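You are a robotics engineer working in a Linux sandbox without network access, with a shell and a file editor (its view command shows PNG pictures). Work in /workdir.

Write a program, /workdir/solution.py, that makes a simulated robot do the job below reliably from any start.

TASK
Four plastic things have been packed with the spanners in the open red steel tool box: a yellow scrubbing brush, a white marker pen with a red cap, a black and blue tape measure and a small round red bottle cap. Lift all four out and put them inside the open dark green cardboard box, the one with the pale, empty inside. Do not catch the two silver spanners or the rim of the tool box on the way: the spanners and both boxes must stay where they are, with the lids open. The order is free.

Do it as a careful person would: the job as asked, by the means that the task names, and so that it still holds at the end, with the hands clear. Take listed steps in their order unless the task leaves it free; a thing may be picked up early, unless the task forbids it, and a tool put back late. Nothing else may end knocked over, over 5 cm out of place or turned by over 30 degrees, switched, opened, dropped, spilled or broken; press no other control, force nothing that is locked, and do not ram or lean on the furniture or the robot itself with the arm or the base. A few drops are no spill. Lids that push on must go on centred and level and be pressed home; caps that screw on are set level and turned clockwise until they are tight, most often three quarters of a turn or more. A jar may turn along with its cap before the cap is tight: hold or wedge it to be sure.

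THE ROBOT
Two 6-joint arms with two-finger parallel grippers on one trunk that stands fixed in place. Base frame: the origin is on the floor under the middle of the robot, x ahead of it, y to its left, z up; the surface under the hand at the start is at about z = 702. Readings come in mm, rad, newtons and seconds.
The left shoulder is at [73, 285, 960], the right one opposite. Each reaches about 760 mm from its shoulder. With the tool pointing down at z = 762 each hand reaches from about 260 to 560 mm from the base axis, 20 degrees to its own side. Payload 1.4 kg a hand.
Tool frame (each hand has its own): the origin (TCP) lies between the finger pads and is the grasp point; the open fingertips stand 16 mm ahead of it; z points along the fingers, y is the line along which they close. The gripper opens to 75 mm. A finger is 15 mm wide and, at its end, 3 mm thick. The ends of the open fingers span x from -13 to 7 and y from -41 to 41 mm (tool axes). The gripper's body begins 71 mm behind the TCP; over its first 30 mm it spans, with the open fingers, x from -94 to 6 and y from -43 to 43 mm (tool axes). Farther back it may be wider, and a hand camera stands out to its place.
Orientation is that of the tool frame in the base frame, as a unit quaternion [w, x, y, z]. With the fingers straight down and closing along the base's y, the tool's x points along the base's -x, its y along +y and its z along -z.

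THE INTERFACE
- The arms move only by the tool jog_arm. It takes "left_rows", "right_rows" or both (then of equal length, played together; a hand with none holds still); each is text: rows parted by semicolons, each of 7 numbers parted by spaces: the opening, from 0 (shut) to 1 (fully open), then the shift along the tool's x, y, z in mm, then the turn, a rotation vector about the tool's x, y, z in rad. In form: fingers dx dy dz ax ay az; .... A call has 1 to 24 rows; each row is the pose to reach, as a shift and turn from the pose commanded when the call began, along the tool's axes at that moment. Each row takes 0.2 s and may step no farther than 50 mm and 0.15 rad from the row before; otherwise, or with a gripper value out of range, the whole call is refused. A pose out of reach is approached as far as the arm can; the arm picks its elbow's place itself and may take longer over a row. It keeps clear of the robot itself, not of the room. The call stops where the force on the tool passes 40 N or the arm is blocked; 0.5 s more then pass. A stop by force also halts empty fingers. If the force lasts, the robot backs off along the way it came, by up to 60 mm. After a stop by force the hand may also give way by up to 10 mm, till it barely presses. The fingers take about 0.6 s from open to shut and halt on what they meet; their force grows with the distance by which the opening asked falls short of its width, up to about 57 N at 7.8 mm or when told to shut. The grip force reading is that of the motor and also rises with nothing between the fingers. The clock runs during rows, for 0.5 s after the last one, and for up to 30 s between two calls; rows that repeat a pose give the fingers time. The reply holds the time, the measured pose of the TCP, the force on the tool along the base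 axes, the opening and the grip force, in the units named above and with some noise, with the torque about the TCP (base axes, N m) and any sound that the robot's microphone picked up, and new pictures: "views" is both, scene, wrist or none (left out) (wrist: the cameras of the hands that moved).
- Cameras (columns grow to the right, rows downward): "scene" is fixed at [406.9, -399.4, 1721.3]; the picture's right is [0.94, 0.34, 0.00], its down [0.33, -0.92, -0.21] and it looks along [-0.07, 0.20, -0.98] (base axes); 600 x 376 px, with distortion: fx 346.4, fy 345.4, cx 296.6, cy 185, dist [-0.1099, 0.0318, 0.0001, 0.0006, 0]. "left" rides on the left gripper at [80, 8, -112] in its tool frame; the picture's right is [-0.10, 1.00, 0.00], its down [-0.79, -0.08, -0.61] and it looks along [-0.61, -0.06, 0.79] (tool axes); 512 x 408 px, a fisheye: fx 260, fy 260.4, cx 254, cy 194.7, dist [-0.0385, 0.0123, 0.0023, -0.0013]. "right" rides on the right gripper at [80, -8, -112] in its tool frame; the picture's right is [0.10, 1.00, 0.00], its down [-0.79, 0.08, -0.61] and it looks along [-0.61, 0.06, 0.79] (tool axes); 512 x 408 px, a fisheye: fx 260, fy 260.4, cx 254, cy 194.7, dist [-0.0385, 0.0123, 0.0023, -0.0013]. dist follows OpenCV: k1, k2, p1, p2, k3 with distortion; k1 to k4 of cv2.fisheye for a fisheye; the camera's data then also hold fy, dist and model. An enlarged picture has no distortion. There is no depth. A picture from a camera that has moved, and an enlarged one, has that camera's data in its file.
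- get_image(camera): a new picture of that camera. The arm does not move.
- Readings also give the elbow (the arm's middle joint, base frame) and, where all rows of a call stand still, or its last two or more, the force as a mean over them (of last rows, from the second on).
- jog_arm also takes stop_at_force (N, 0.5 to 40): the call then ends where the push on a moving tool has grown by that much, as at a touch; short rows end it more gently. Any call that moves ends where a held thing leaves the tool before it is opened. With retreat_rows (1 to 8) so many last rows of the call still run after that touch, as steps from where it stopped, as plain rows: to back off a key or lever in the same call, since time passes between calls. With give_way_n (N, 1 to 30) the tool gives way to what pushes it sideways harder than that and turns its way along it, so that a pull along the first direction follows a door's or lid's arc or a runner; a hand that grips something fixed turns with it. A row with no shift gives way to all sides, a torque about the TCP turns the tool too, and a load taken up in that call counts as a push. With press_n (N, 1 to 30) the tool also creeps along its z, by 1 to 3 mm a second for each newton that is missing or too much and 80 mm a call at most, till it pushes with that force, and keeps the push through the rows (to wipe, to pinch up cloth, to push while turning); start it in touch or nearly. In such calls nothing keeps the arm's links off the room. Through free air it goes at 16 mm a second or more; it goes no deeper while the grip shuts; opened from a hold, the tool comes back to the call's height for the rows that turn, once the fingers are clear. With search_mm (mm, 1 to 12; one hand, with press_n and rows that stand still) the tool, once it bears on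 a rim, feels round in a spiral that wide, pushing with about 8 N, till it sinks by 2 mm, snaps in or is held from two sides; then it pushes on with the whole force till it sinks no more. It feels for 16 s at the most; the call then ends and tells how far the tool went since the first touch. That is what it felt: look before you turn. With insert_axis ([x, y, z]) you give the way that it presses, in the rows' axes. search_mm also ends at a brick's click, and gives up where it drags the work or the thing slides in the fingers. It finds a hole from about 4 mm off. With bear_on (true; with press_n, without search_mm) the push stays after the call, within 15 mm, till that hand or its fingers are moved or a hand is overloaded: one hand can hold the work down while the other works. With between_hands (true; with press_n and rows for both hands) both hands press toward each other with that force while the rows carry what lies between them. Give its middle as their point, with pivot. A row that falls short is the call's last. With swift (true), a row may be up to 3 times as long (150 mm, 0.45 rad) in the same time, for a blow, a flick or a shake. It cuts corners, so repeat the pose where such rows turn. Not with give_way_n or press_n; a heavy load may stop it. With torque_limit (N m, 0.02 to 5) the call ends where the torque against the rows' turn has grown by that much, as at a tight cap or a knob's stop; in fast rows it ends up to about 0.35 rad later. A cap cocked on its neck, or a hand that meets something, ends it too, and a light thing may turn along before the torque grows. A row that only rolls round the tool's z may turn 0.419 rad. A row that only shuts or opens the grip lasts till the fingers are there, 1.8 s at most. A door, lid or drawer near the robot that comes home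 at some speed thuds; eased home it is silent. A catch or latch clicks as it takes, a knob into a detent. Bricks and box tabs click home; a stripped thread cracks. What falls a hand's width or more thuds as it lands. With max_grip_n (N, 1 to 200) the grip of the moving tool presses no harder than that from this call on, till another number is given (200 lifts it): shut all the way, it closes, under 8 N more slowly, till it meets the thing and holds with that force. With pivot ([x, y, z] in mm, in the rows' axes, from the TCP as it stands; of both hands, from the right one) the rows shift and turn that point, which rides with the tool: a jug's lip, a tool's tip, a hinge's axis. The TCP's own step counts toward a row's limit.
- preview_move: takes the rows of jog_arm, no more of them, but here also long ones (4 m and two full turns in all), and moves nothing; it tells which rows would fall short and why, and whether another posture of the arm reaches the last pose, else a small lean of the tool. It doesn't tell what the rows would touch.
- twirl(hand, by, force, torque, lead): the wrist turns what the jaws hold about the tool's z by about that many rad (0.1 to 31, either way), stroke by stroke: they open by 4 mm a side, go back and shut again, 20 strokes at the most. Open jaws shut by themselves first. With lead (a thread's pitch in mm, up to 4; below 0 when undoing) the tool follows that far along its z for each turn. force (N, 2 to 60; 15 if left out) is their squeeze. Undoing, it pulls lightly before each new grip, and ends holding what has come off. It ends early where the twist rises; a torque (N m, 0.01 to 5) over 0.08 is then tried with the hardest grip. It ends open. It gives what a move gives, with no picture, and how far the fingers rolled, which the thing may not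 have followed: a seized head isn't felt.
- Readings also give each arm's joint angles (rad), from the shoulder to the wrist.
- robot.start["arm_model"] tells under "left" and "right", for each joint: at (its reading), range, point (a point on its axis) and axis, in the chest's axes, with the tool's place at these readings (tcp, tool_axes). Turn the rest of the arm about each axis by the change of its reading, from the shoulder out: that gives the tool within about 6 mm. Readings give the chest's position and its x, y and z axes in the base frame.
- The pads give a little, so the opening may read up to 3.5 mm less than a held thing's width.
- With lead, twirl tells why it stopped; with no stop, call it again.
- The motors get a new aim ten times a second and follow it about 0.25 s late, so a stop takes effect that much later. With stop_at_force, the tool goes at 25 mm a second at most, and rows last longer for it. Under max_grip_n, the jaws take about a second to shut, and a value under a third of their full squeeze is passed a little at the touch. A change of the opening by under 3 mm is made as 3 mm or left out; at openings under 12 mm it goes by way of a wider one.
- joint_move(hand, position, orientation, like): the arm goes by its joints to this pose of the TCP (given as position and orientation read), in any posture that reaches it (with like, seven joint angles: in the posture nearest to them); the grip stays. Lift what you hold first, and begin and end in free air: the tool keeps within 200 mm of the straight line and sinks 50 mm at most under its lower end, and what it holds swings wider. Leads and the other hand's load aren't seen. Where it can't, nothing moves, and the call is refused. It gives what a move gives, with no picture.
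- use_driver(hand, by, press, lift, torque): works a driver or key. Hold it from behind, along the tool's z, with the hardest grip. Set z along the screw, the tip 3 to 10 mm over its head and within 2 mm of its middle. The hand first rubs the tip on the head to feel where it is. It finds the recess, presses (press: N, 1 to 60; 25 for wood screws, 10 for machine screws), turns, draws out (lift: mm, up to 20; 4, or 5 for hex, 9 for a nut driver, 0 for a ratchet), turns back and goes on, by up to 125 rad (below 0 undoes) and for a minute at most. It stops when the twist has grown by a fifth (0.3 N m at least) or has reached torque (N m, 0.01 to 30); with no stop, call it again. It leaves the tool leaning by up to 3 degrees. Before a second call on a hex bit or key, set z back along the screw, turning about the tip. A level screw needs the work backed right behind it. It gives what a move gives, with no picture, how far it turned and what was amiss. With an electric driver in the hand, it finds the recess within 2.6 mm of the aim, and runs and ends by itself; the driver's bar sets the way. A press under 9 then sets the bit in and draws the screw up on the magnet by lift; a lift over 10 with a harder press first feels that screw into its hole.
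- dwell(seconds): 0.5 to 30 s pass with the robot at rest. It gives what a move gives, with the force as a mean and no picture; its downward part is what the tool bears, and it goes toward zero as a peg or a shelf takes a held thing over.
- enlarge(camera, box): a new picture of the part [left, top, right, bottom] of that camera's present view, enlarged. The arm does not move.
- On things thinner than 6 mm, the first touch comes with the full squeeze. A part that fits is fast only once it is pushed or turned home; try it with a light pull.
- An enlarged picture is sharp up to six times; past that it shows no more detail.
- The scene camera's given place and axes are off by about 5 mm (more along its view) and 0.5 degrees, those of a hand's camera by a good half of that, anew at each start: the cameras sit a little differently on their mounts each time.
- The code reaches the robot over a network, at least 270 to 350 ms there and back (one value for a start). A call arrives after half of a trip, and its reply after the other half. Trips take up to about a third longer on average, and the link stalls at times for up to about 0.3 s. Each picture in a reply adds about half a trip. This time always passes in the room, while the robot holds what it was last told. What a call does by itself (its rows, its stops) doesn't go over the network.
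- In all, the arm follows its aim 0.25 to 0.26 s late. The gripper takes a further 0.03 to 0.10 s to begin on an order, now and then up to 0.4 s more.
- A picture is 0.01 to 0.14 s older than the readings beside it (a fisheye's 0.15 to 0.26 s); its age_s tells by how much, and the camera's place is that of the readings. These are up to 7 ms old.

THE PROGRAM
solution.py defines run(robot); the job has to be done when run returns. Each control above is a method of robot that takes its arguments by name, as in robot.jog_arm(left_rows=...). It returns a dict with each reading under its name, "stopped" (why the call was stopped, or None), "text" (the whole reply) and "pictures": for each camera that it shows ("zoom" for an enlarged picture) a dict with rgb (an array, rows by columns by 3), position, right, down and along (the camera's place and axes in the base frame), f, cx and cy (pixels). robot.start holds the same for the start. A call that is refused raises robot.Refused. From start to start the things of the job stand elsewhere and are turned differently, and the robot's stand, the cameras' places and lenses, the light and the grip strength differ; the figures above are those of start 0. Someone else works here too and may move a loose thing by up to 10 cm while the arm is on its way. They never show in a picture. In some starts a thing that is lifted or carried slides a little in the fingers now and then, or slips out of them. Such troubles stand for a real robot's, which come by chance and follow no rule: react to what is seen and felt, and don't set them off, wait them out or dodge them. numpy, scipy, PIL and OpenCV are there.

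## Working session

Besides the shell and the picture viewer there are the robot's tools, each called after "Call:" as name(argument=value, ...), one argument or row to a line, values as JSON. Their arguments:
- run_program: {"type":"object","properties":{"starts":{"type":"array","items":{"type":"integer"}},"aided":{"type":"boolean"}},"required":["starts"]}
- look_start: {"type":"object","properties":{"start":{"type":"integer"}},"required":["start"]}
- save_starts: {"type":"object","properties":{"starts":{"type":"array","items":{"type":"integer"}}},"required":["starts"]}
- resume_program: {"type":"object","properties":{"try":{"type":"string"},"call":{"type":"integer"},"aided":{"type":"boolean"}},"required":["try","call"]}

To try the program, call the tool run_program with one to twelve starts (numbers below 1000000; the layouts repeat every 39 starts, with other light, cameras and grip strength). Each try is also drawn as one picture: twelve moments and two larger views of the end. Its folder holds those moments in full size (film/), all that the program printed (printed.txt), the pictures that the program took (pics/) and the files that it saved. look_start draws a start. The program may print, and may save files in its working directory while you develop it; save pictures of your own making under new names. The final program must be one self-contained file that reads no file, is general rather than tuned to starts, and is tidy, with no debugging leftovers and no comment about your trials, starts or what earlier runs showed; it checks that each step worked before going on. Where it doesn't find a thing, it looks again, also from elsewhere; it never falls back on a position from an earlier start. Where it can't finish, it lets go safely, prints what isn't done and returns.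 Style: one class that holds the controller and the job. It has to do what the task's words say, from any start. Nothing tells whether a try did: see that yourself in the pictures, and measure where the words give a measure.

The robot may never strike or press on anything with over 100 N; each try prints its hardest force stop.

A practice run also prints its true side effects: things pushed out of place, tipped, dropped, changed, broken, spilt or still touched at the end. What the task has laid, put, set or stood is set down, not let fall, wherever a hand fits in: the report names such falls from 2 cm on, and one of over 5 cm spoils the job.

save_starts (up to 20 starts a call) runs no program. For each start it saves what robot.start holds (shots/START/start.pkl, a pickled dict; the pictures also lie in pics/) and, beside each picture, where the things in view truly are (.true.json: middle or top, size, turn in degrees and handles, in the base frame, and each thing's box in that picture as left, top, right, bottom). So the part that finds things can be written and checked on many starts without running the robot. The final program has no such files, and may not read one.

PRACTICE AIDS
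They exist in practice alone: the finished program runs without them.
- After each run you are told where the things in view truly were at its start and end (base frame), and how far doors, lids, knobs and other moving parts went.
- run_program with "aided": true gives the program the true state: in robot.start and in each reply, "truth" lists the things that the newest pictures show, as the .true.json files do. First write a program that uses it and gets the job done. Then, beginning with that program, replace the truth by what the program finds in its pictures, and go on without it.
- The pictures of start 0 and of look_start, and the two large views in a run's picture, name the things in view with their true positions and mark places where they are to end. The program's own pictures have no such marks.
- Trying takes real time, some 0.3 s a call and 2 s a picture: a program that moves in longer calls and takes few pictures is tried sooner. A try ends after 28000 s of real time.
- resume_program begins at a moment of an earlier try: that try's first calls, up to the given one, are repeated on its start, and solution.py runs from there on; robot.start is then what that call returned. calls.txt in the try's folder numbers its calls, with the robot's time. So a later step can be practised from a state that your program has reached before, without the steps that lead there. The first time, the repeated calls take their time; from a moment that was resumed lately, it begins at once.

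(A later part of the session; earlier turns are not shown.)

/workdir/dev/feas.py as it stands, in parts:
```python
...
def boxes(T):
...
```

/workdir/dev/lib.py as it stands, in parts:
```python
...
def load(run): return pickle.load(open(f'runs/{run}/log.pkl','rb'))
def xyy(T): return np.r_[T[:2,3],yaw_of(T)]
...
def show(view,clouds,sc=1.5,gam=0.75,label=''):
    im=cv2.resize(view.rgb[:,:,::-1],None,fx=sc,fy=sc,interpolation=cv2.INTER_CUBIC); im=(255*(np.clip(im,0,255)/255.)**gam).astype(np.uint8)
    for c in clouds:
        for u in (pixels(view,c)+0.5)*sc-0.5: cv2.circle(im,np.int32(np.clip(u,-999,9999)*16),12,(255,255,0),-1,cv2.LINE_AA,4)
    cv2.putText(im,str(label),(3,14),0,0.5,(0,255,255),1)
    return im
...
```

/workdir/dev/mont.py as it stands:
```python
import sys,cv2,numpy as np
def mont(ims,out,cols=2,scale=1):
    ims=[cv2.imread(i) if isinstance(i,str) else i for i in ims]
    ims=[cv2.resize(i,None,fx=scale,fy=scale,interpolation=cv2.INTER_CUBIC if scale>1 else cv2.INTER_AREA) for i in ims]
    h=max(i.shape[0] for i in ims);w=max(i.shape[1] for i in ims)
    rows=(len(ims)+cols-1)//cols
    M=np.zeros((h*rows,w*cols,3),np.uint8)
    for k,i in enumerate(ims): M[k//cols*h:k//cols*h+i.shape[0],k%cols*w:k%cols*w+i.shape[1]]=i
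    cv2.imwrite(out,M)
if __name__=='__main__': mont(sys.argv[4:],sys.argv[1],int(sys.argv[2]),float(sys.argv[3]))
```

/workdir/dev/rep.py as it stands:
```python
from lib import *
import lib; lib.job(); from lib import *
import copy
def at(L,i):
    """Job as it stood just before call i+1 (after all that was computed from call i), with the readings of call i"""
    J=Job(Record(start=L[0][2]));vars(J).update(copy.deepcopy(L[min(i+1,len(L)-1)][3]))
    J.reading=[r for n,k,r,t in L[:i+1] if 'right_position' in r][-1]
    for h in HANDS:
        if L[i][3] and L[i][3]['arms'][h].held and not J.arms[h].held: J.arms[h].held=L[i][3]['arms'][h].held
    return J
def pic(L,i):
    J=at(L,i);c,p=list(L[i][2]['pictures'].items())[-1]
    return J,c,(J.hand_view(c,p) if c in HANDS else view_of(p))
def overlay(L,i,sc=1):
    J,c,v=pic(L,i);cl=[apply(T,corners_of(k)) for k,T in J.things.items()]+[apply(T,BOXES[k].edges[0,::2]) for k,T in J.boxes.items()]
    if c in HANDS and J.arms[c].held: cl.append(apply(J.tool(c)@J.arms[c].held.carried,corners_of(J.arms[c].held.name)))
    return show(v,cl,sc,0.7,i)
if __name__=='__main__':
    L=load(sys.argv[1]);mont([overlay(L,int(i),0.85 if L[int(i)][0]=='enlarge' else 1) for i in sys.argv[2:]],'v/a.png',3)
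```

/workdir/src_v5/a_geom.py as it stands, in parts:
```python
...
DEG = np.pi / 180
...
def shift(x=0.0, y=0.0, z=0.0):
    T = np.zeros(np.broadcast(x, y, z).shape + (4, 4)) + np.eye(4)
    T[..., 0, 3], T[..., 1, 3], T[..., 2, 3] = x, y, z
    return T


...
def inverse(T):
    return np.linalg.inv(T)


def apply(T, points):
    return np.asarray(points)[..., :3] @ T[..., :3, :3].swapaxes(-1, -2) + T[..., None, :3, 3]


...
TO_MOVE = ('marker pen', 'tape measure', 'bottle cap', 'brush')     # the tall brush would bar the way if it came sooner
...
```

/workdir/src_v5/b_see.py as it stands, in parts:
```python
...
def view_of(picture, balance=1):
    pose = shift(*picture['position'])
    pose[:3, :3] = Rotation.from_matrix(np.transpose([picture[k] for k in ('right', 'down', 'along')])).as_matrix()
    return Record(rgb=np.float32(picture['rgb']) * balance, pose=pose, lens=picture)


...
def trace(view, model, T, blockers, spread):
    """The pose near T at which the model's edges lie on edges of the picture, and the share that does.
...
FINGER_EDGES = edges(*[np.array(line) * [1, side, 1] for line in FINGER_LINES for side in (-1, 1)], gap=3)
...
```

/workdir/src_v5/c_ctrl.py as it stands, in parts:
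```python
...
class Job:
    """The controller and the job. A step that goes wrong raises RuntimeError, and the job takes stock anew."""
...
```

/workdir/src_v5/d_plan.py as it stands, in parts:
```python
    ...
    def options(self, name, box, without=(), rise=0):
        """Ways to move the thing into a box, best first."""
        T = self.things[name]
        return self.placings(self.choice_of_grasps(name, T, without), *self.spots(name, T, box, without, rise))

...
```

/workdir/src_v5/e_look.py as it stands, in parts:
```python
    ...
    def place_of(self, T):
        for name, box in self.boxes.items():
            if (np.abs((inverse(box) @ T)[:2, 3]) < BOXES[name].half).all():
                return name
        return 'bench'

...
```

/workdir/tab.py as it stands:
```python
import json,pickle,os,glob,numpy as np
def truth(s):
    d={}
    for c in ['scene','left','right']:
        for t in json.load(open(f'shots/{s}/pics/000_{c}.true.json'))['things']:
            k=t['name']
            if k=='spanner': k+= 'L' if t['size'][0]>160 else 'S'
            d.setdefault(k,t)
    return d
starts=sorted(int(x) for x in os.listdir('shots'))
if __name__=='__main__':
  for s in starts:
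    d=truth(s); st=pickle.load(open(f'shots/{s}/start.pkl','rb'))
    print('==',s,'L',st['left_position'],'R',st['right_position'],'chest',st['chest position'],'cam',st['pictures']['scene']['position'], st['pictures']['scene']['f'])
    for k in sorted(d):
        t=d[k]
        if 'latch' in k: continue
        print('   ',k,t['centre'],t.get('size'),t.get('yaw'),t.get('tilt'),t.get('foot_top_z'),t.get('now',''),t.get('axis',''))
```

View /workdir/v/a.png

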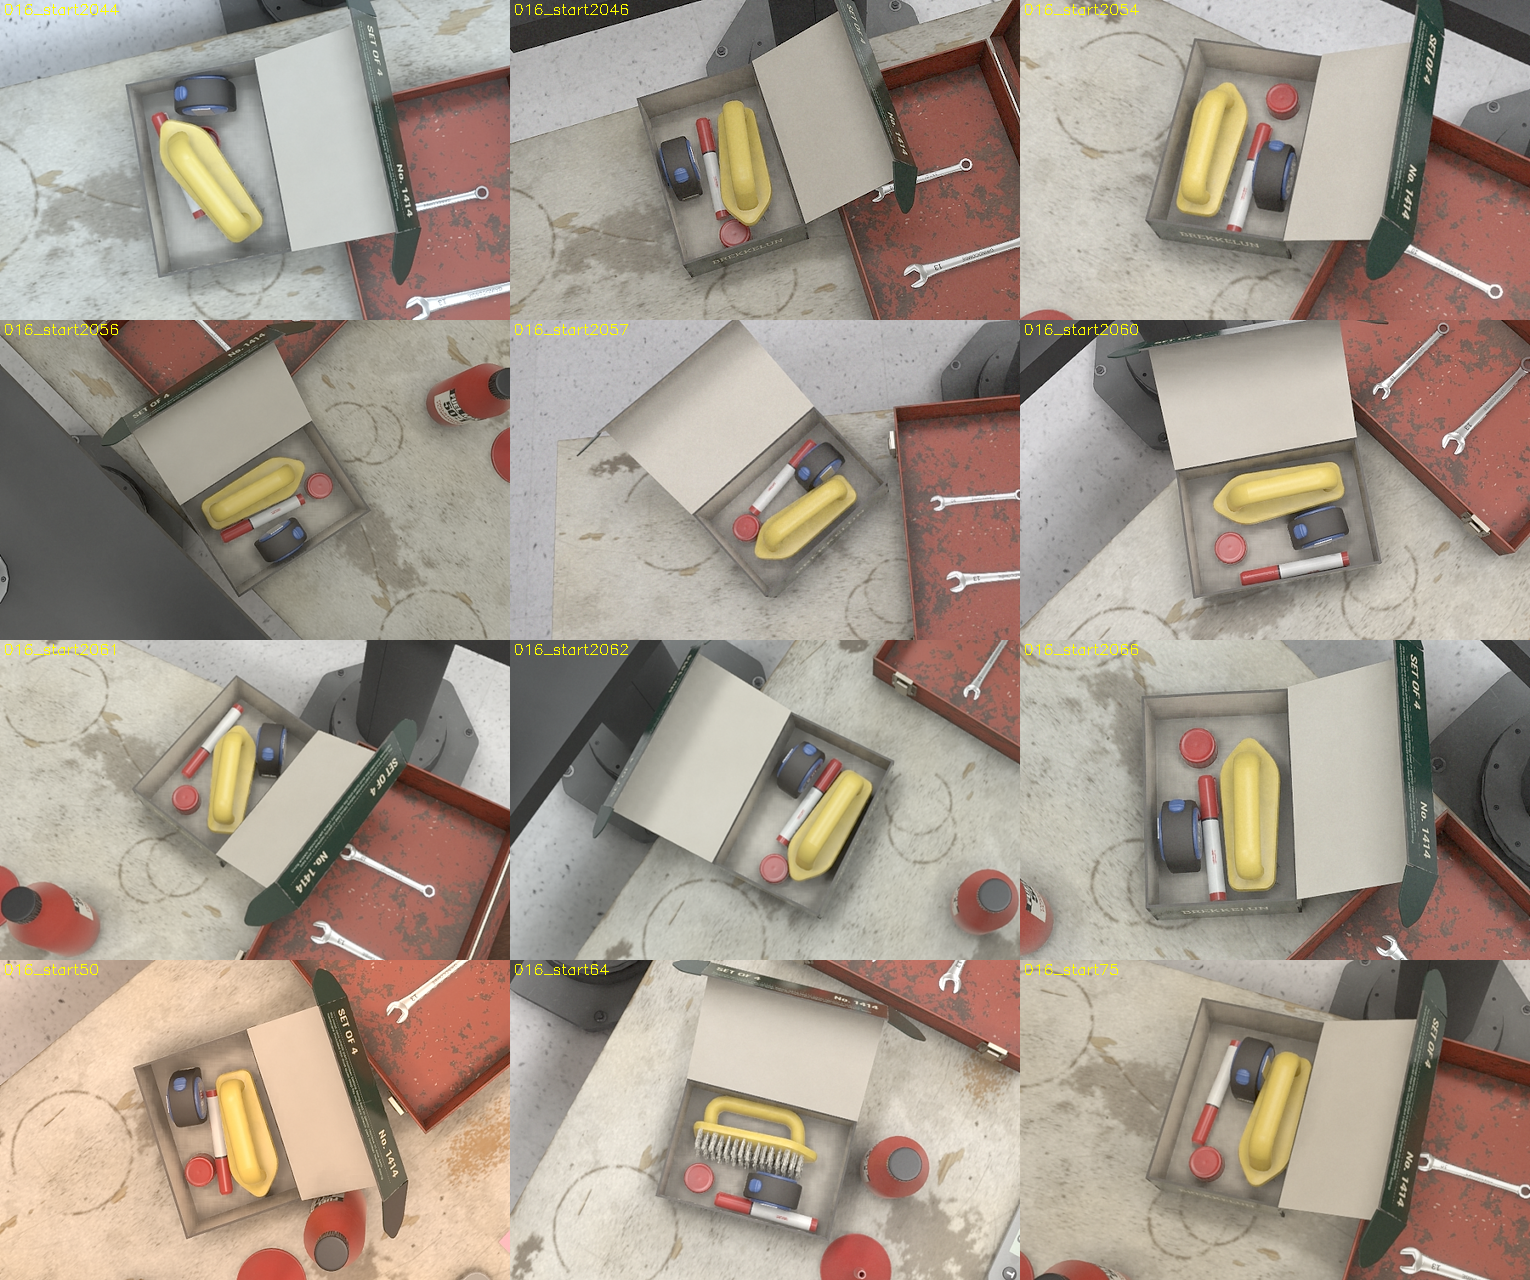

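```bash
cd /workdir && grep -v -E "recheck|register|map |box " runs/016_start2044/debug.txt | cut -c1-200; echo; grep -v -E "recheck|register|map |box " runs/016_start2046/debug.txt | cut -c1-200
```

```text
[5 21s] bottle [ 651.1 -299.6] 5994.58
[5 21s] bottle [815.8 -79. ] 2066.03
[5 21s] found brush steel [670.6   8.7 705. ] -90.24 1.0
[5 21s] found tape measure steel [438.8  45.9 705. ] -90.12 1.0
[5 21s] found marker pen steel [551.3   6.6 714.2] -89.77 1.0
[5 21s] found long spanner steel [615.4  45.6 705. ] -90.21 1.0
[5 21s] found short spanner steel [499.4  19.5 705. ] -90.18 1.0
[6 21s] fingers [  5.2  -1.1 -12.2] 0.85
[8 47s] found bottle cap steel [439.3 -41.7 716. ] -11.34 1.0
[8 47s] pack [('brus', 22.3), ('tape', 24.2), ('mark', 33.7), ('bott', 27.2)] 114.21
[8 47s] pack [('brus', 13.6), ('tape', 24.4), ('mark', 27.1), ('bott', 26.6)] 101.69
[8 47s] move marker pen left 16.11 27.15 width 16.5 to [ 374.1 -270.5  714.2]
[9 47s] fingers [  5.4  -1.4 -14.8] 0.93
[14 103s] grip marker pen 15.1 [-1.7  0.6 -1.1]
[18 119s] put marker pen [ 1.7 -1.1  1.2] [-4.7, 6.7, 1.8] 15.1
[25 134s] found marker pen card [ 381.5 -266.6  714.2] -170.29 1.0
[25 134s] pack [('brus', 16.1), ('tape', 27.8), ('bott', 29.7)] 78.24
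[25 134s] pack [('brus', 16.8), ('tape', 27.2), ('bott', 29.6)] 78.09
[25 134s] move tape measure right 14.72 27.19 width 68 to [ 314.6 -224.4  705. ]
[26 134s] fingers [ 1.8 -0.  -5.7] 0.91
[33 177s] grip tape measure 71.6 [0.1 0.3 0.6]
[37 189s] put tape measure [ 0.5  0.8 -1.6] [-0.6, -0.5, 2.5] 71.6
[43 199s] drag bottle cap left 4.04 4.82 [15.6 88.6] [44.3 11.2]
[61 285s] found bottle cap steel [443.2  -7.5 716. ] -11.79 1.0
[61 285s] drag bottle cap left 2.59 4.61 [-11.3  64. ] [29.  14.5]
[78 359s] found bottle cap steel [437.4  26.3 716. ] -8.79 1.0
[78 359s] pack [('brus', 42.9), ('bott', 13.5)] 60.3
[78 359s] pack [('brus', 34.5), ('bott', 13.7)] 51.59
[78 359s] move bottle cap right 3.67 13.68 width 40 to [ 369.5 -236.8  716. ]
[86 408s] grip bottle cap 38.9 [-1.6  1.  -2.4]
[90 421s] put bottle cap [2.1 2.  0.4] [-0.2, 1.2, 4.6] 38.9
[96 431s] found bottle cap card [ 363.7 -232.5  716. ] 4.74 1.0
[96 431s] pack [('brus', 42.6), ('mark', 15.2)] 58.07
[96 431s] pack [('brus', 37.0), ('tape', 26.9)] 66.93
[96 431s] pack [('brus', 35.7), ('bott', 21.9)] 62.14
[96 431s] move marker pen right 8.17 15.15 width 16.5 to [ 380.  -266.8  714.2]
[101 463s] grip marker pen 15.7 [-1.5  0.3 -0.9]
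[103 466s] put marker pen [ 1.2  1.4 -0.4] [0.2, 0.3, 4.8] 15.7
[109 477s] pack [('brus', 42.6), ('mark', 14.2)] 57.18
[109 477s] pack [('brus', 37.2), ('tape', 27.4)] 68.38
[109 477s] pack [('brus', 34.1), ('bott', 20.8)] 60.23
[109 477s] move marker pen right 7.45 14.19 width 16.5 to [ 381.  -267.4  714.2]
[114 508s] grip marker pen 15.7 [-0.6  0.6 -0.8]
[116 512s] put marker pen [ 1.3  1.3 -0.4] [3.1, 1.5, 4.2] 15.7
[122 522s] pack [('brus', 42.7), ('mark', 15.1)] 58.3
[122 522s] pack [('brus', 36.2), ('tape', 25.6)] 65.1
[122 522s] pack [('brus', 34.3), ('bott', 20.3)] 58.02
[122 522s] move bottle cap right 12.43 20.25 width 40 to [ 370.5 -238.4  716. ]
[125 552s] PRINT Trouble: there is no room at the bottle cap
[125 552s] 
[130 560s] move brush left 8.58 26.59 width 26 to [ 403.5 -234.4  731. ]
[136 601s] grip brush 22.3 [ 0.2 -0.   0.5]
[141 615s] put brush [ 3.7 -3.   7.1] [-2.2, 3.2, 2.0] 22.3
[148 631s] found brush card [ 407.9 -234.6  705. ] -155.76 1.0
[148 631s] PRINT All four things are in the green box.
[148 631s] end real 1891 cpu 289

[5 22s] bottle [ 651.4 -307.3] 4882.52
[5 22s] found brush steel [623.   -7.3 705. ] -90.49 1.0
[5 22s] found tape measure steel [393.4  27.7 705. ] -88.52 1.0
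[5 22s] found marker pen steel [504.8  -9.8 714.2] -90.04 1.0
[5 22s] found long spanner steel [567.2  27.3 705. ] -89.83 1.0
[5 22s] found short spanner steel [453.5  -0.6 705. ] -89.78 1.0
[6 22s] fingers [-0.8 -0.7  2.2] 0.93
[8 49s] found bottle cap steel [394.2 -57.2 716. ] 10.0 1.0
[8 49s] pack [('brus', 10.0), ('tape', 17.3), ('mark', 16.6), ('bott', 28.9)] 78.78
[8 49s] pack [('brus', 10.1), ('tape', 16.6), ('mark', 12.6), ('bott', 27.2)] 73.07
[8 49s] move marker pen right 9.99 12.56 width 16.5 to [ 346.7 -245.3  714.2]
[9 49s] fingers [-2.1 -4.1  3. ] 0.93
[19 122s] grip marker pen 15.9 [ 1.  -1.7 -0.2]
[24 138s] put marker pen [ 7.   0.4 -0.3] [0.4, -0.1, 4.6] 15.6
[30 148s] pack [('brus', 12.1), ('tape', 17.6), ('bott', 30.2)] 61.06
[30 148s] pack [('brus', 11.8), ('tape', 17.7), ('bott', 30.1)] 60.75
[30 148s] move tape measure right 13.6 17.66 width 68 to [ 350.5 -281.6  705. ]
[37 200s] grip tape measure 71.5 [-0.2 -0.3  2.1]
[42 214s] put tape measure [ 1.4  1.  -2.2] [0.0, -0.7, 2.6] 71.5
[49 228s] drag bottle cap left 5.14 8.35 [15.6 88.6] [44. 11.]
[63 307s] found bottle cap steel [406.6  16.4 716. ] 6.59 1.0
[63 307s] pack [('brus', 13.4), ('bott', 19.6)] 34.45
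[63 307s] pack [('brus', 13.3), ('bott', 17.1)] 32.48
[63 307s] move bottle cap right 6.51 17.08 width 40 to [ 447.7 -236.9  716. ]
[69 356s] grip bottle cap 40.2 [-1.1  0.2 -0.4]
[73 368s] put bottle cap [1.  0.4 1.3] [-5.6, -1.3, 7.9] 38.9
[79 379s] found bottle cap card [ 457.2 -239.   716. ] -1.63 1.0
[79 379s] move brush right 5.79 13.63 width 26 to [ 365.  -202.3  705. ]
[87 418s] grip brush 0.9 [-1.3 -0.  -0.2]
[90 432s] PRINT Trouble: the right hand did not get hold of the brush
[90 432s] 
[93 432s] found brush steel [660.9  44.  705. ] -87.91 1.0
[93 432s] move brush right 8.42 16.77 width 26 to [ 364.3 -200.4  705. ]
[100 470s] grip brush 22.5 [0.1 1.1 0.2]
[106 487s] put brush [ 5.3  6.2 11.6] [-0.6, -0.2, 9.2] 21.4
[112 497s] found brush card [ 372.7 -208.1  705. ] -8.14 1.0
[112 497s] found marker pen card [ 358.  -246.4  714.2] 176.5 1.0
[112 497s] PRINT All four things are in the green box.
[112 497s] end real 1593 cpu 233
```

```bash
cd /workdir && grep -h "fingers" runs/01[1-6]*/debug.txt | sed 's/.*fingers//' | tr -d '[]' | awk '{print $1,$2,$3,$4}' | sort -k3 -n | awk '{printf "%s | ", $0} NR%5==0{print ""}'; echo; ls dev; sed -n 1,60p dev/lib.py
```

```text
5.4 -1.4 -14.8 0.93 | 5.2 -1.1 -12.2 0.85 | 2.5 0.3 -8.2 0.88 | 4.9 2.3 -6.7 0.92 | -0.3 -1.4 -6. 0.9 | 
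0.8 -0.2 -6. 0.93 | 1.4 2.2 -6. 0.88 | 1.8 -0. -5.7 0.91 | 4.6 1.8 -5.6 0.91 | 0.5 1.6 -5.1 0.94 | 
1.2 0.1 -5.1 0.94 | 2.6 0.4 -4.4 0.92 | 2.8 -1.4 -4.2 0.95 | 3.9 2.3 -4.2 0.91 | 0.9 1.4 -3.9 0.95 | 
3. -1.2 -3.8 0.95 | 0.4 2.7 -3.6 0.93 | 1.6 0.4 -3.5 0.93 | 3.9 1.7 -3.5 0.93 | 0.1 -3.3 -3.3 0.95 | 
1.2 2.3 -2.9 0.92 | -1.6 -0.2 -2.4 0.95 | 0.5 1.7 -2.4 0.9 | -1.4 -1.2 -2.1 0.91 | -1.2 -0.9 -1.9 0.98 | 
-2.4 -0.4 -1.8 0.9 | -3.8 0.7 -1.8 0.92 | -1.7 -0.4 -1.7 0.95 | 0.9 -0.2 -1.6 0.91 | 1.4 -0.6 -1.5 0.92 | 
-1.7 -0.2 -1.4 0.93 | -3.1 2. -1.1 0.93 | -3.1 1.9 -0.9 0.93 | -3.1 1.9 -0.9 0.95 | -0.6 1. -0.8 0.93 | 
-3.6 1.4 -0.8 0.92 | -3.1 1. -0.5 0.88 | -0.1 -1.9 -0.4 0.91 | -1.5 1.1 -0.4 0.95 | -3.4 -0.5 -0.3 0.91 | 
0. 2.6 -0.2 0.94 | 0.9 -2.4 -0.2 0.93 | -2.6 -1.2 -0.1 0.95 | 0.2 1. -0. 0.91 | -0.9 1.1 0.1 0.94 | 
-0.2 -1.5 0.2 0.93 | -0.6 -0.6 0.6 0.91 | -1.3 1.5 0.9 0.95 | -2.5 -1.2 1.1 0.94 | 2.9 -4.1 1.7 0.95 | 
-0.8 -0.7 2.2 0.93 | -7.2 -1.6 2.2 0.93 | -3.3 -1.3 2.7 0.91 | -3.3 -1.4 2.7 0.94 | -2.1 -4.1 3. 0.93 | 
-3.1 -1.2 4.2 0.91 | -4.5 0.3 4.6 0.93 | 
base.py
build.py
calls.py
cam.py
capset.py
cardset.py
collect.py
ed.py
fake.py
feas.py
feas2.py
hard.py
held.py
lastpic.py
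lib.py
mont.py
odd.py
p1.py
p2.py
p3.py
reg0.py
rep.py
sum.py
t_bot.py
t_bot2.py
t_bot3.py
t_box.py
t_box2.py
t_boxes.py
t_cap.py
t_card.py
t_clue.py
t_clue2.py
t_clue3.py
t_drags.py
t_elb.py
t_fing.py
t_fing2.py
t_fit.py
t_gap.py
t_grasp.py
t_hard.py
t_hunt.py
t_lying.py
t_pack.py
t_paths.py
t_plan.py
t_put.py
t_reg.py
t_route.py
t_sheet.py
t_shift.py
t_show.py
t_slip.py
t_start.py
t_state.py
t_tape.py
t_trace.py
t_vis.py
t_why.py
t_x.py
wire.py
wrap.py
import sys,time,pickle,glob,os; sys.path.insert(0,'dev'); sys.path.insert(0,'.')
from tab import truth,starts
from mont import mont
for f in ['a_geom','b_see']:
    if os.path.exists(f'src/{f}.py'): exec(compile(open(f'src/{f}.py').read(),f'src/{f}.py','exec'))
np.set_printoptions(precision=1,suppress=True,linewidth=170)
NM={'tape measure':'tape measure','marker pen':'marker pen','bottle cap':'lid','brush':'scrubbing brush','long spanner':'spannerL','short spanner':'spannerS'}
P=lambda t:planar(t['centre'][0],t['centre'][1],t['yaw']*DEG)
def start(s): return pickle.load(open(f'shots/{s}/start.pkl','rb'))
def load(run): return pickle.load(open(f'runs/{run}/log.pkl','rb'))
def xyy(T): return np.r_[T[:2,3],yaw_of(T)]
def diff(A,B): return np.r_[A[:2,3]-B[:2,3],((yaw_of(A)-yaw_of(B))/DEG+180)%360-180]
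def show(view,clouds,sc=1.5,gam=0.75,label=''):
    im=cv2.resize(view.rgb[:,:,::-1],None,fx=sc,fy=sc,interpolation=cv2.INTER_CUBIC); im=(255*(np.clip(im,0,255)/255.)**gam).astype(np.uint8)
    for c in clouds:
        for u in (pixels(view,c)+0.5)*sc-0.5: cv2.circle(im,np.int32(np.clip(u,-999,9999)*16),12,(255,255,0),-1,cv2.LINE_AA,4)
    cv2.putText(im,str(label),(3,14),0,0.5,(0,255,255),1)
    return im
S6=[0,1,2,8,18,22,26,28,29,33,34,37]
def pics(run):
    d={}
    for n,k,r,t in load(run):
        if r.get('pictures') and n!='start':
            for c,p in r['pictures'].items(): d[t if t!='park' else 'park'+c]=(p,r)
    return d
DEBUG=lambda *a:None
def job():
    src=''.join(open(f).read() for f in sorted(glob.glob('src/[c-z]_*.py')))
    exec(compile(src,'job','exec'),globals())
```

```bash
cd /workdir && cat > dev/t_fing3.py <<'E'
from rep import *
L=load('016_start2044');ims=[]
for i,h in ((6,'left'),(9,'left'),(26,'right')):
    print(L[i][0],L[i][1],L[i][2].get('left_opening'),L[i-1][2].get('left_opening'))
    J=Job(Record(start=L[0][2]));v=view_of(L[i][2]['pictures'][h],J.balance[h]);v.pose=J.arms[h].mount
    for k in range(4):
        f,s=trace(v,FINGER_EDGES,shift(),[],(6,6,6,0.3));print(f[:3,3],s)
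    im=show(v,[apply(f,FINGER_EDGES[0])],2,0.5,i);im0=show(v,[FINGER_EDGES[0]],2,0.5,i)
    ims+= [im0[330:],im[330:]]
mont(ims,'v/a.png',2)
E
./py dev/t_fing3.py
```

```text
get_image {'camera': 'left'} None None
[  5.3  -1.1 -12.2] 0.8515625
[  4.3  -0.8 -11. ] 0.8671875
[  5.3  -1.2 -12.2] 0.8515625
[  4.4  -0.8 -11. ] 0.8671875
get_image {'camera': 'left'} None 75.1
[  4.9  -1.4 -15.1] 0.921875
[  5.4  -1.3 -14.8] 0.921875
[  5.4  -1.4 -14.8] 0.9296875
[  5.1  -1.6 -15.2] 0.921875
get_image {'camera': 'right'} None None
[ 1.8  0.1 -5.7] 0.921875
[ 1.8 -0.  -5.7] 0.9140625
[ 1.8  0.  -5.7] 0.921875
[ 1.8  0.  -5.6] 0.921875
```

View /workdir/v/a.png

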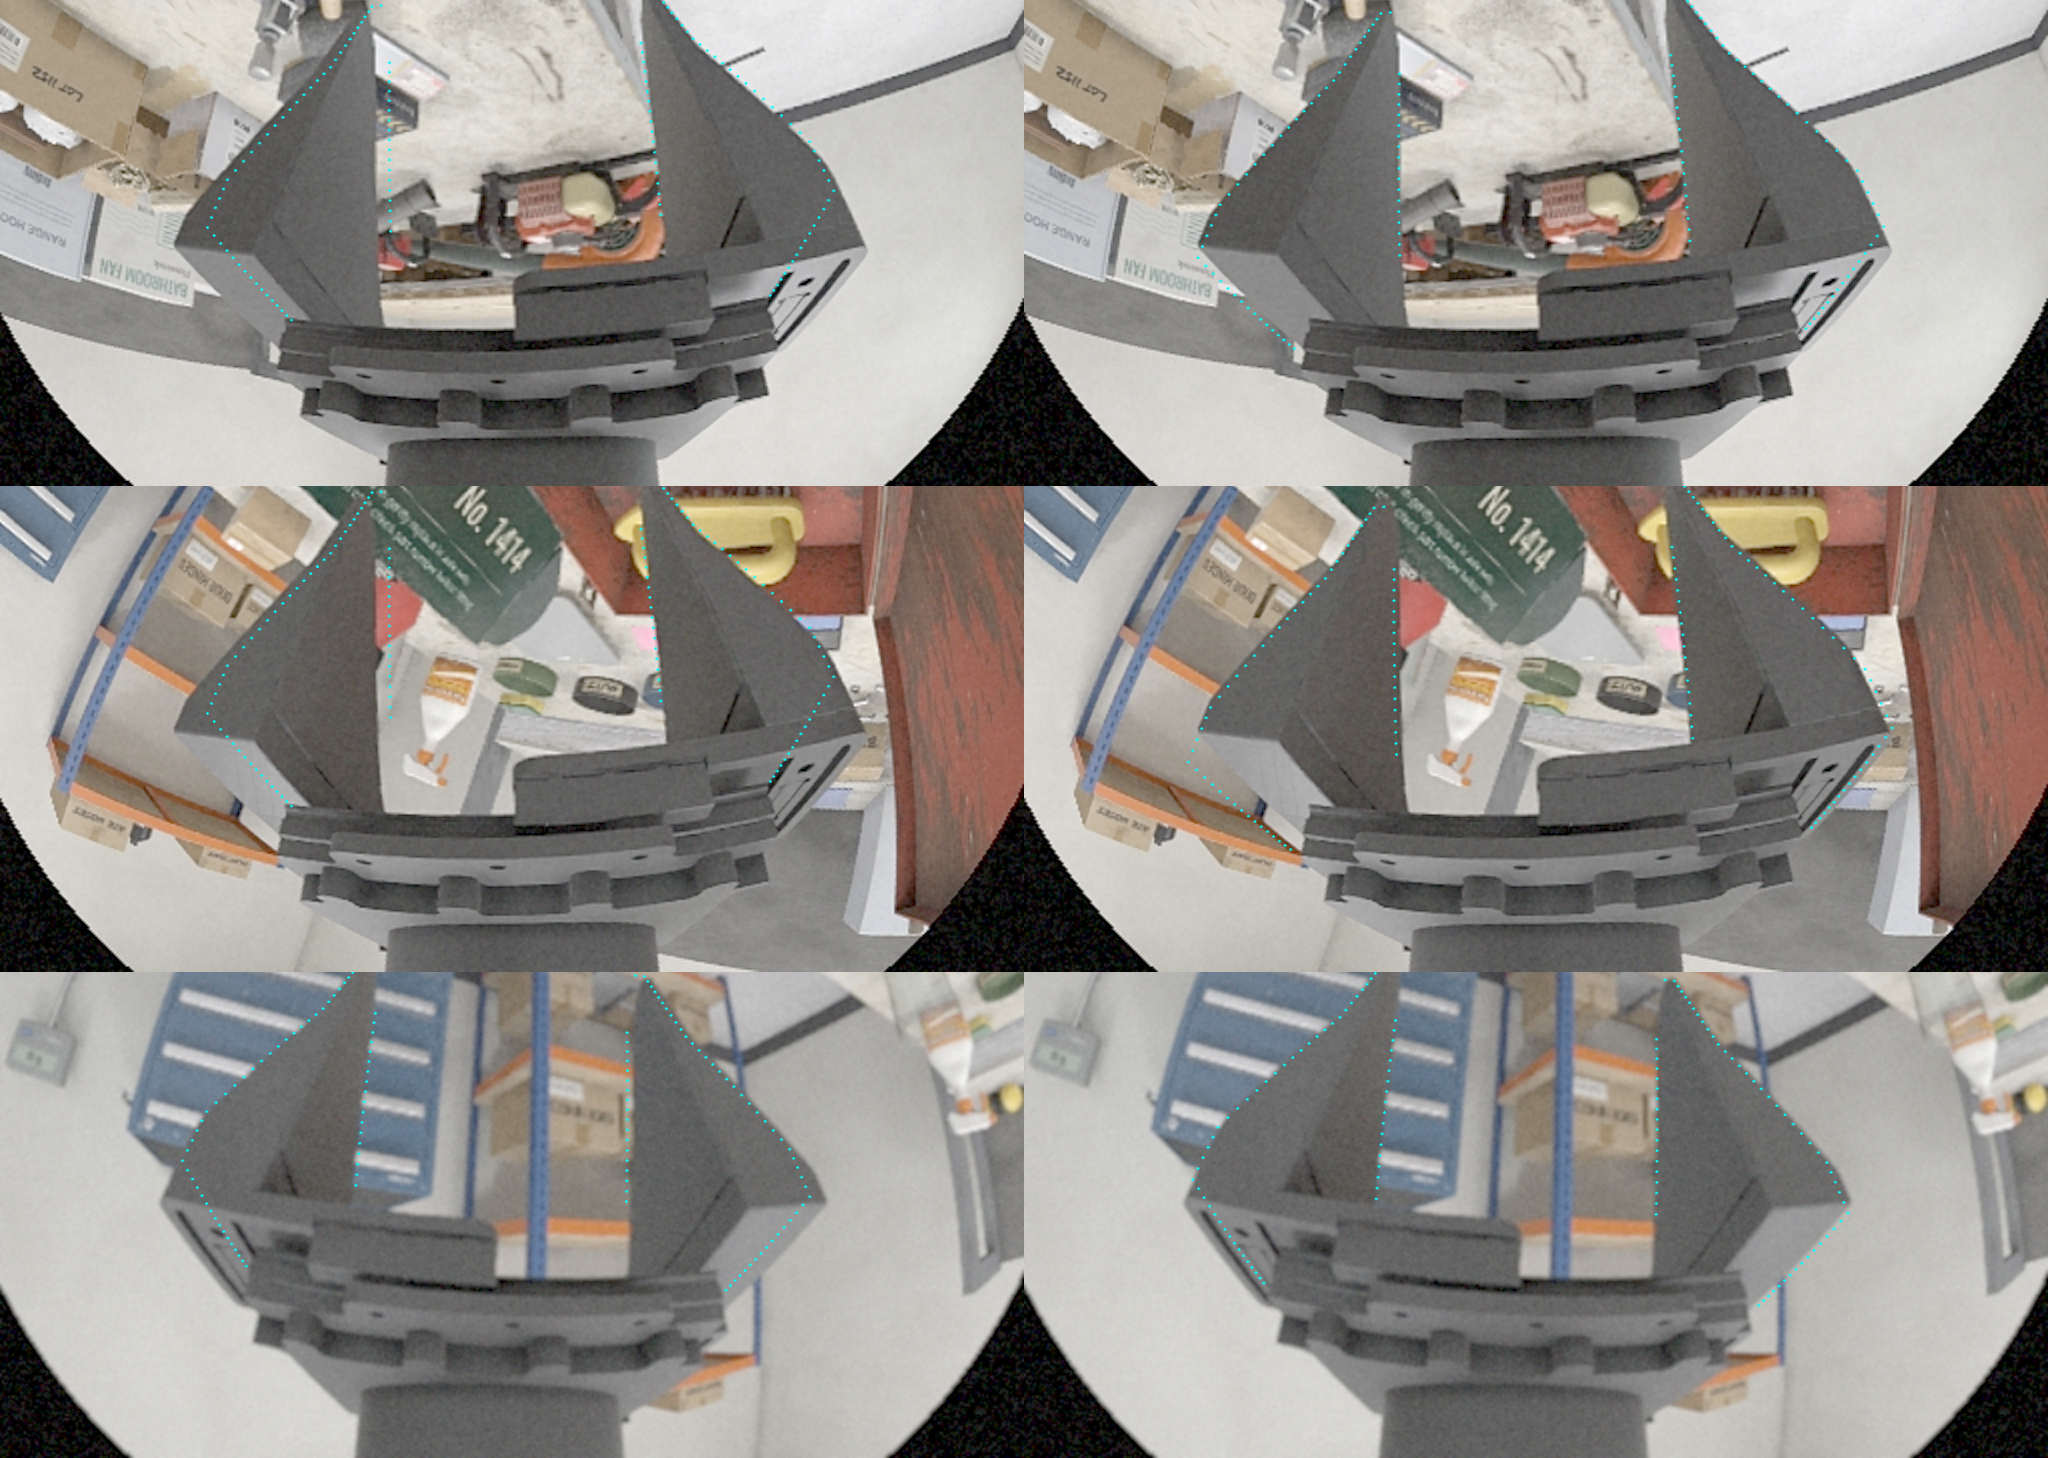

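```bash
cd /workdir && cat dev/t_state.py dev/t_shift.py dev/t_pack.py dev/ed.py; cat > dev/t_rp.py <<'E'
from rep import *
import lib
lib.DEBUG=print
L=load(sys.argv[1])
for i in map(int,sys.argv[2:]):
    J=at(L,i-1);vars(J).update(copy.deepcopy(L[i+1][3]));J.reading=[r for n,k,r,t in L[:i+1] if 'right_position' in r][-1]
    print(i,{k:(J.place_of(T),xyy(inverse(J.boxes['card'])@T)*[1,1,1/DEG]) for k,T in J.things.items() if k in TO_MOVE})
    for w in [(),('marker pen',),('tape measure',),('bottle cap',),TO_MOVE[:3]]:
        o=J.options('brush','card',w);print(w,len(o),[(x.grasp.hand,round(x.cost,1),xyy(inverse(J.boxes['card'])@x.thing)*[1,1,1/DEG]) for x in o[:2]])
E
./py dev/t_rp.py 016_start2044 25 43 78 96
```

```text
"""plan from a logged state: RUN call name"""
from rep import *
L=load(sys.argv[1]);J=at(L,int(sys.argv[2]));name=sys.argv[3];T=J.things[name];t=time.time()
print([(g.hand[0],round(g.cost,1),g.opening,g.hold.point[0].tolist()) for g in J.choice_of_grasps(name,T)])
o=J.options(name,T,'card');print(len(o),o and round(o[0].cost,1),round(time.time()-t,1))
w=J.best_shift(name,min([x.grasp.cost for x in o],default=40));print(w and (hasattr(w,'tools'),w.cost,w.after,diff(w.thing,T)),round(time.time()-t,1))
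"""offline: play the job's decisions on true layouts"""
from t_plan import *
from multiprocessing import Pool
def one(s):
    J=setup(s);out=[str(s)];t=time.time()
    def move(options,later=()):
        w,c=J.leave_room(options,later) if later else (options[0],0);g=w.grasp;J.arms[g.hand].seen_at=g.q;p=J.place_of(J.things[g.name]);J.things[g.name]=w.thing
        z=level_of(g.name,w.thing)-FLOOR;roll=abs(np.arcsin(w.tool[2,1]))/DEG
        S=J.surroundings(None,(g.name,))[1:];gp=gaps([(w.thing[None],filling_of(g.name))],S)[0,0]
        gs=[min([x for x,s in zip(gp,S) if s.tag==tag],default=60) for tag in ('card','packed')]
        out.append(f'| {"clash " if c>100 else ""}{g.name[:4]} {g.hand[0]}{g.hold.width:.0f} {g.cost:.0f}+{w.cost-g.cost:.0f}'+(f' r{roll:.0f}' if roll>9 else '')+(' RELAY' if J.place_of(w.thing)=='steel' else ' REPACK' if p=='card' else f' [{gs[0]:.0f},{gs[1]:.0f}]' if g.name=='brush' else '')+(f' RISE{z:.0f}' if z>1 else ''))
    def drag(w):
        out.append(f'| drag {w.name[:4]} {w.hand[0]} {w.cost:.0f}>{w.after:.0f}');J.things[w.name]=w.thing
    J.move,J.drag=move,drag
    while not all(J.tries[n]>=8 for n in J.left_over()): J.advance()
    return ' '.join(out+['LEFT '+str(J.left_over()) if J.left_over() else '',f'{time.time()-t:.0f}s'])
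with Pool(2) as p:
    for r in p.imap(one,[int(a) for a in sys.argv[1:]] or [s for s in starts if s<39 and s!=9]+[55]): print(r,flush=True)
from t_plan import *
from multiprocessing import Pool
def one(s):
    J=setup(s);im=np.zeros((400,520,3),np.uint8);C=inverse(J.boxes['card']);t=time.time()
    px=lambda p:np.int32((apply(C,p)[:,:2]*[2,-2]+[260,220]))
    cv2.rectangle(im,(260-212,220-148),(260+212,220+148),(0,160,0));y=[12]
    def move(options,later=()):
        w,c=J.leave_room(options,later) if later else (options[0],0);g=w.grasp;J.arms[g.hand].seen_at=g.q;J.things[g.name]=w.thing
        if J.place_of(w.thing)!='card': return
        col=[(255,255,255),(255,120,0),(0,0,255),(0,255,255)][TO_MOVE.index(g.name)]
        cv2.polylines(im,[cv2.convexHull(px(apply(w.thing,corners_of(g.name))))],True,col,2)
        cv2.putText(im,f'{s} {g.name[:4]} {g.cost:.0f}+{w.cost-g.cost:.0f} all {c:.0f} {time.time()-t:.0f}s',(2,y[0]),0,0.5,col);y[0]+=15
    def drag(w): J.things[w.name]=w.thing
    J.move,J.drag=move,drag
    while not all(J.tries[n]>=8 for n in J.left_over()): J.advance()
    return cv2.resize(im,None,fx=0.7,fy=0.7,interpolation=cv2.INTER_AREA)
with Pool(2) as p: mont(p.map(one,map(int,sys.argv[1:])),'v/a.png',4)
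def sub(p,*pairs):
    p='/workdir/src/'+p.replace('.py','')+'.py';s=open(p).read()
    for a,b in zip(pairs[::2],pairs[1::2]):
        assert s.count(a)==1,(s.count(a),a)
        s=s.replace(a,b)
    open(p,'w').write(s)
def between(p,a,b,new):
    p='/workdir/src/'+p.replace('.py','')+'.py';s=open(p).read();i=s.index(a);j=s.index(b,i) if b else len(s)
    open(p,'w').write(s[:i]+new+s[j:])
25 {'brush': ('steel', array([262.2, 245.8, -88.2])), 'tape measure': ('steel', array([ 29.3, 274.7, -88.1])), 'bottle cap': ('steel', array([ 32.8, 187.1,  -9.3])), 'marker pen': ('card', array([ -16.9,  -39.6, -168.2]))}
() 41 [('right', np.float64(12.7), array([  -8.7,   14.3, -165. ])), ('right', np.float64(13.5), array([   4.8,   14.3, -165. ]))]
('marker pen',) 172 [('right', np.float64(9.5), array([ -6.3, -17. , 180. ])), ('right', np.float64(9.5), array([ -6.3, -10.2, 180. ]))]
('tape measure',) 41 [('right', np.float64(12.7), array([  -8.7,   14.3, -165. ])), ('right', np.float64(13.5), array([   4.8,   14.3, -165. ]))]
('bottle cap',) 41 [('right', np.float64(12.7), array([  -8.7,   14.3, -165. ])), ('right', np.float64(13.5), array([   4.8,   14.3, -165. ]))]
('marker pen', 'tape measure', 'bottle cap') 172 [('right', np.float64(9.5), array([ -6.3, -17. , 180. ])), ('right', np.float64(9.5), array([ -6.3, -10.2, 180. ]))]
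43 {'brush': ('steel', array([262. , 246.9, -87.9])), 'bottle cap': ('steel', array([ 32.9, 187. ,  -9. ])), 'marker pen': ('card', array([ -15.6,  -40. , -167.9])), 'tape measure': ('card', array([-83.8,   0.3, -89.7]))}
() 10 [('right', np.float64(26.4), array([ 20. ,  23.9, 180. ])), ('right', np.float64(26.5), array([ 20.,  17., 180.]))]
('marker pen',) 60 [('left', np.float64(21.1), array([   5.1,   -6.8, -150. ])), ('right', np.float64(22.3), array([ 20., -17., 180.]))]
('tape measure',) 42 [('right', np.float64(13.3), array([  -8.7,   14.3, -165. ])), ('right', np.float64(14.1), array([   4.8,   14.3, -165. ]))]
('bottle cap',) 10 [('right', np.float64(26.4), array([ 20. ,  23.9, 180. ])), ('right', np.float64(26.5), array([ 20.,  17., 180.]))]
('marker pen', 'tape measure', 'bottle cap') 171 [('right', np.float64(10.3), array([ -6.3, -17. , 180. ])), ('right', np.float64(10.4), array([ -6.3, -10.2, 180. ]))]
78 {'brush': ('steel', array([262.4, 246.6, -88. ])), 'marker pen': ('card', array([ -15.7,  -39.8, -168. ])), 'tape measure': ('card', array([-83.8,   0.7, -89.8])), 'bottle cap': ('steel', array([ 28.6, 255. ,  -6.5]))}
() 6 [('right', np.float64(31.3), array([  18.4,   20.8, -165. ])), ('right', np.float64(31.5), array([  18.4,   14.3, -165. ]))]
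('marker pen',) 44 [('left', np.float64(20.1), array([   5.1,   -6.8, -150. ])), ('left', np.float64(23.9), array([  22.4,   -0.7, -150. ]))]
('tape measure',) 29 [('right', np.float64(19.3), array([  -8.7,   14.3, -165. ])), ('right', np.float64(20.1), array([   4.8,   14.3, -165. ]))]
('bottle cap',) 6 [('right', np.float64(31.3), array([  18.4,   20.8, -165. ])), ('right', np.float64(31.5), array([  18.4,   14.3, -165. ]))]
('marker pen', 'tape measure', 'bottle cap') 141 [('left', np.float64(13.5), array([  6.8, -23.9, 180. ])), ('left', np.float64(13.6), array([ -12.2,   -0.7, -150. ]))]
96 {'brush': ('steel', array([262.1, 247.2, -87.8])), 'marker pen': ('card', array([ -15.1,  -40.2, -167.8])), 'tape measure': ('card', array([-83.3,  -0. , -89.6])), 'bottle cap': ('card', array([-34.2,  -6.9,   7.2]))}
() 0 []
('marker pen',) 2 [('right', np.float64(44.8), array([ 31.7,   4.7, 135. ])), ('right', np.float64(48.9), array([ 31.7,   0.3, 135. ]))]
('tape measure',) 0 []
('bottle cap',) 10 [('right', np.float64(25.7), array([ 20. ,  23.9, 180. ])), ('right', np.float64(25.9), array([ 20.,  17., 180.]))]
('marker pen', 'tape measure', 'bottle cap') 172 [('right', np.float64(9.4), array([ -6.3, -17. , 180. ])), ('right', np.float64(9.4), array([ -6.3, -10.2, 180. ]))]
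```

```bash
cd /workdir && ls runs/016_start2046/film; cat dev/calls.py; ./py dev/calls.py 016_start2046 96 110; grep -E "^\[(9[4-9]|10[0-9]) " runs/016_start2046/debug.txt; ./py dev/rep.py 016_start2046 $(./py -c "
from lib import *
L=load('016_start2046');print(*[i for i in range(94,len(L)) if L[i][2].get('pictures')][:6])")
```

```text
00_0s.png
01_23s.png
02_80s.png
03_109s.png
04_132s.png
05_172s.png
06_207s.png
07_278s.png
08_328s.png
09_379s.png
10_456s.png
11_500s.png
from rep import *
L=load(sys.argv[1]);np.set_printoptions(precision=2)
for i in range(int(sys.argv[2]),int(sys.argv[3])+1):
    n,k,r,st=L[i]
    if n!='jog_arm': print(i,n);continue
    h=[x for x in HANDS if x+'_rows' in k][0];rows=np.array([[float(v) for v in x.split()] for x in k[h+'_rows'].split(';')]);J=at(L,i)
    A=tool_pose(h,st['arms'][h].aim)@pose_of(rows[-1,1:]);R=J.read_pose(h)
    print(i,h[0],len(rows),'true',J.tool(h)[:3,3].round(),'aim-read',(A-R)[:3,3].round(1),'q',np.delete(r[h+'_joint angles'],2),'F',np.round(r[h+'_wrist_force']),r[h+'_opening'],r['stopped'] or '',r['text'][:200].split('\n')[0] if len(sys.argv)>4 else '')
    if len(sys.argv)>4: print(joints_for(h,np.array([tool_pose(h,st['arms'][h].aim)@pose_of(x[1:]) for x in rows]))[::2])
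96 r 13 true [651.  28. 855.] aim-read [ 0.   1.8 -7.3] q [0.54 1.06 0.95 0.34 1.83 1.78] F [-5. -4.  1.] 49.9  
97 r 5 true [641.  50. 813.] aim-read [-2.5  0.8 -8.8] q [0.59 1.15 0.93 0.28 1.87 1.81] F [-10.  -6.   2.] 49.9  
98 r 7 true [659.  42. 786.] aim-read [-0.6 -2.9 -9.2] q [0.59 1.26 0.85 0.25 1.98 1.92] F [-2. -2.  2.] 49.9  
99 r 3 true [658.  42. 783.] aim-read [ -3.5  -3.3 -12.9] q [0.59 1.26 0.85 0.25 1.98 1.92] F [-0.  1.  2.] 49.9  
100 r 1 true [660.  43. 784.] aim-read [ -5.6  -3.3 -14.8] q [0.59 1.26 0.85 0.24 1.98 1.93] F [-0.  1.  0.] 22.5  
101 r 15 true [ 597.  -12. 1001.] aim-read [ 0.9 -0.2 14.5] q [0.48 0.67 1.06 0.53 1.64 1.13] F [-1. -1. -2.] 22.5  
102 r 15 true [ 378. -218.  871.] aim-read [-1.9  1.7  0.4] q [-0.13  0.29  2.18  0.38  0.74  0.13] F [0. 1. 0.] 21.9  
103 r 5 true [ 375. -216.  817.] aim-read [-2.8  4.2  1.1] q [-0.13  0.46  2.25  0.16  0.69  0.12] F [-0. -1.  1.] 21.9  
104 r 5 true [ 373. -205.  802.] aim-read [-4.1  0.3 -5.8] q [-0.09  0.5   2.25  0.11  0.72  0.15] F [-3.  0.  4.] 21.9  
105 r 3 true [ 372. -205.  801.] aim-read [ -9.2  -1.9 -10.4] q [-0.09  0.51  2.25  0.11  0.72  0.15] F [-1. -1.  6.] 21.9  
106 r 5 true [ 371. -198.  794.] aim-read [ -9.9  -6.2 -21.6] q [-0.07  0.53  2.26  0.08  0.71  0.14] F [-1. -0.  9.] 21.4  
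107 r 3 true [ 370. -197.  796.] aim-read [ 0.6 -0.8 -2.2] q [-0.07  0.53  2.25  0.09  0.7   0.14] F [-4.  1.  1.] 21.2  
108 r 1 true [ 370. -197.  795.] aim-read [ 0.2 -1.  -1.8] q [-0.07  0.53  2.25  0.08  0.7   0.14] F [-3. -0.  0.] 38.2  
109 r 21 true [ 137. -497. 1069.] aim-read [-1.9  0.9  3.4] q [-1.23 -0.38  1.8   1.26  1.53  0.01] F [-0. -2. -1.] 38.2  
110 get_image
[96 460s] register 386 [ 0.6  0.8 -1. ]
[96 460s] recheck brush 0.96 0.96 0.97 [0.7 0.8]
[97 463s] register 391 [ 0.7 -1.5  1.6]
[97 463s] recheck brush 0.62 0.96 0.97 [0.8 0.2]
[100 470s] grip brush 22.5 [0.1 1.1 0.2]
[102 478s] box [ 4.  -7.6 -5.9] 0.97
[103 481s] box [-1.3  2.1  2.6] 0.9
[106 487s] put brush [ 5.3  6.2 11.6] [-0.6, -0.2, 9.2] 21.4
```

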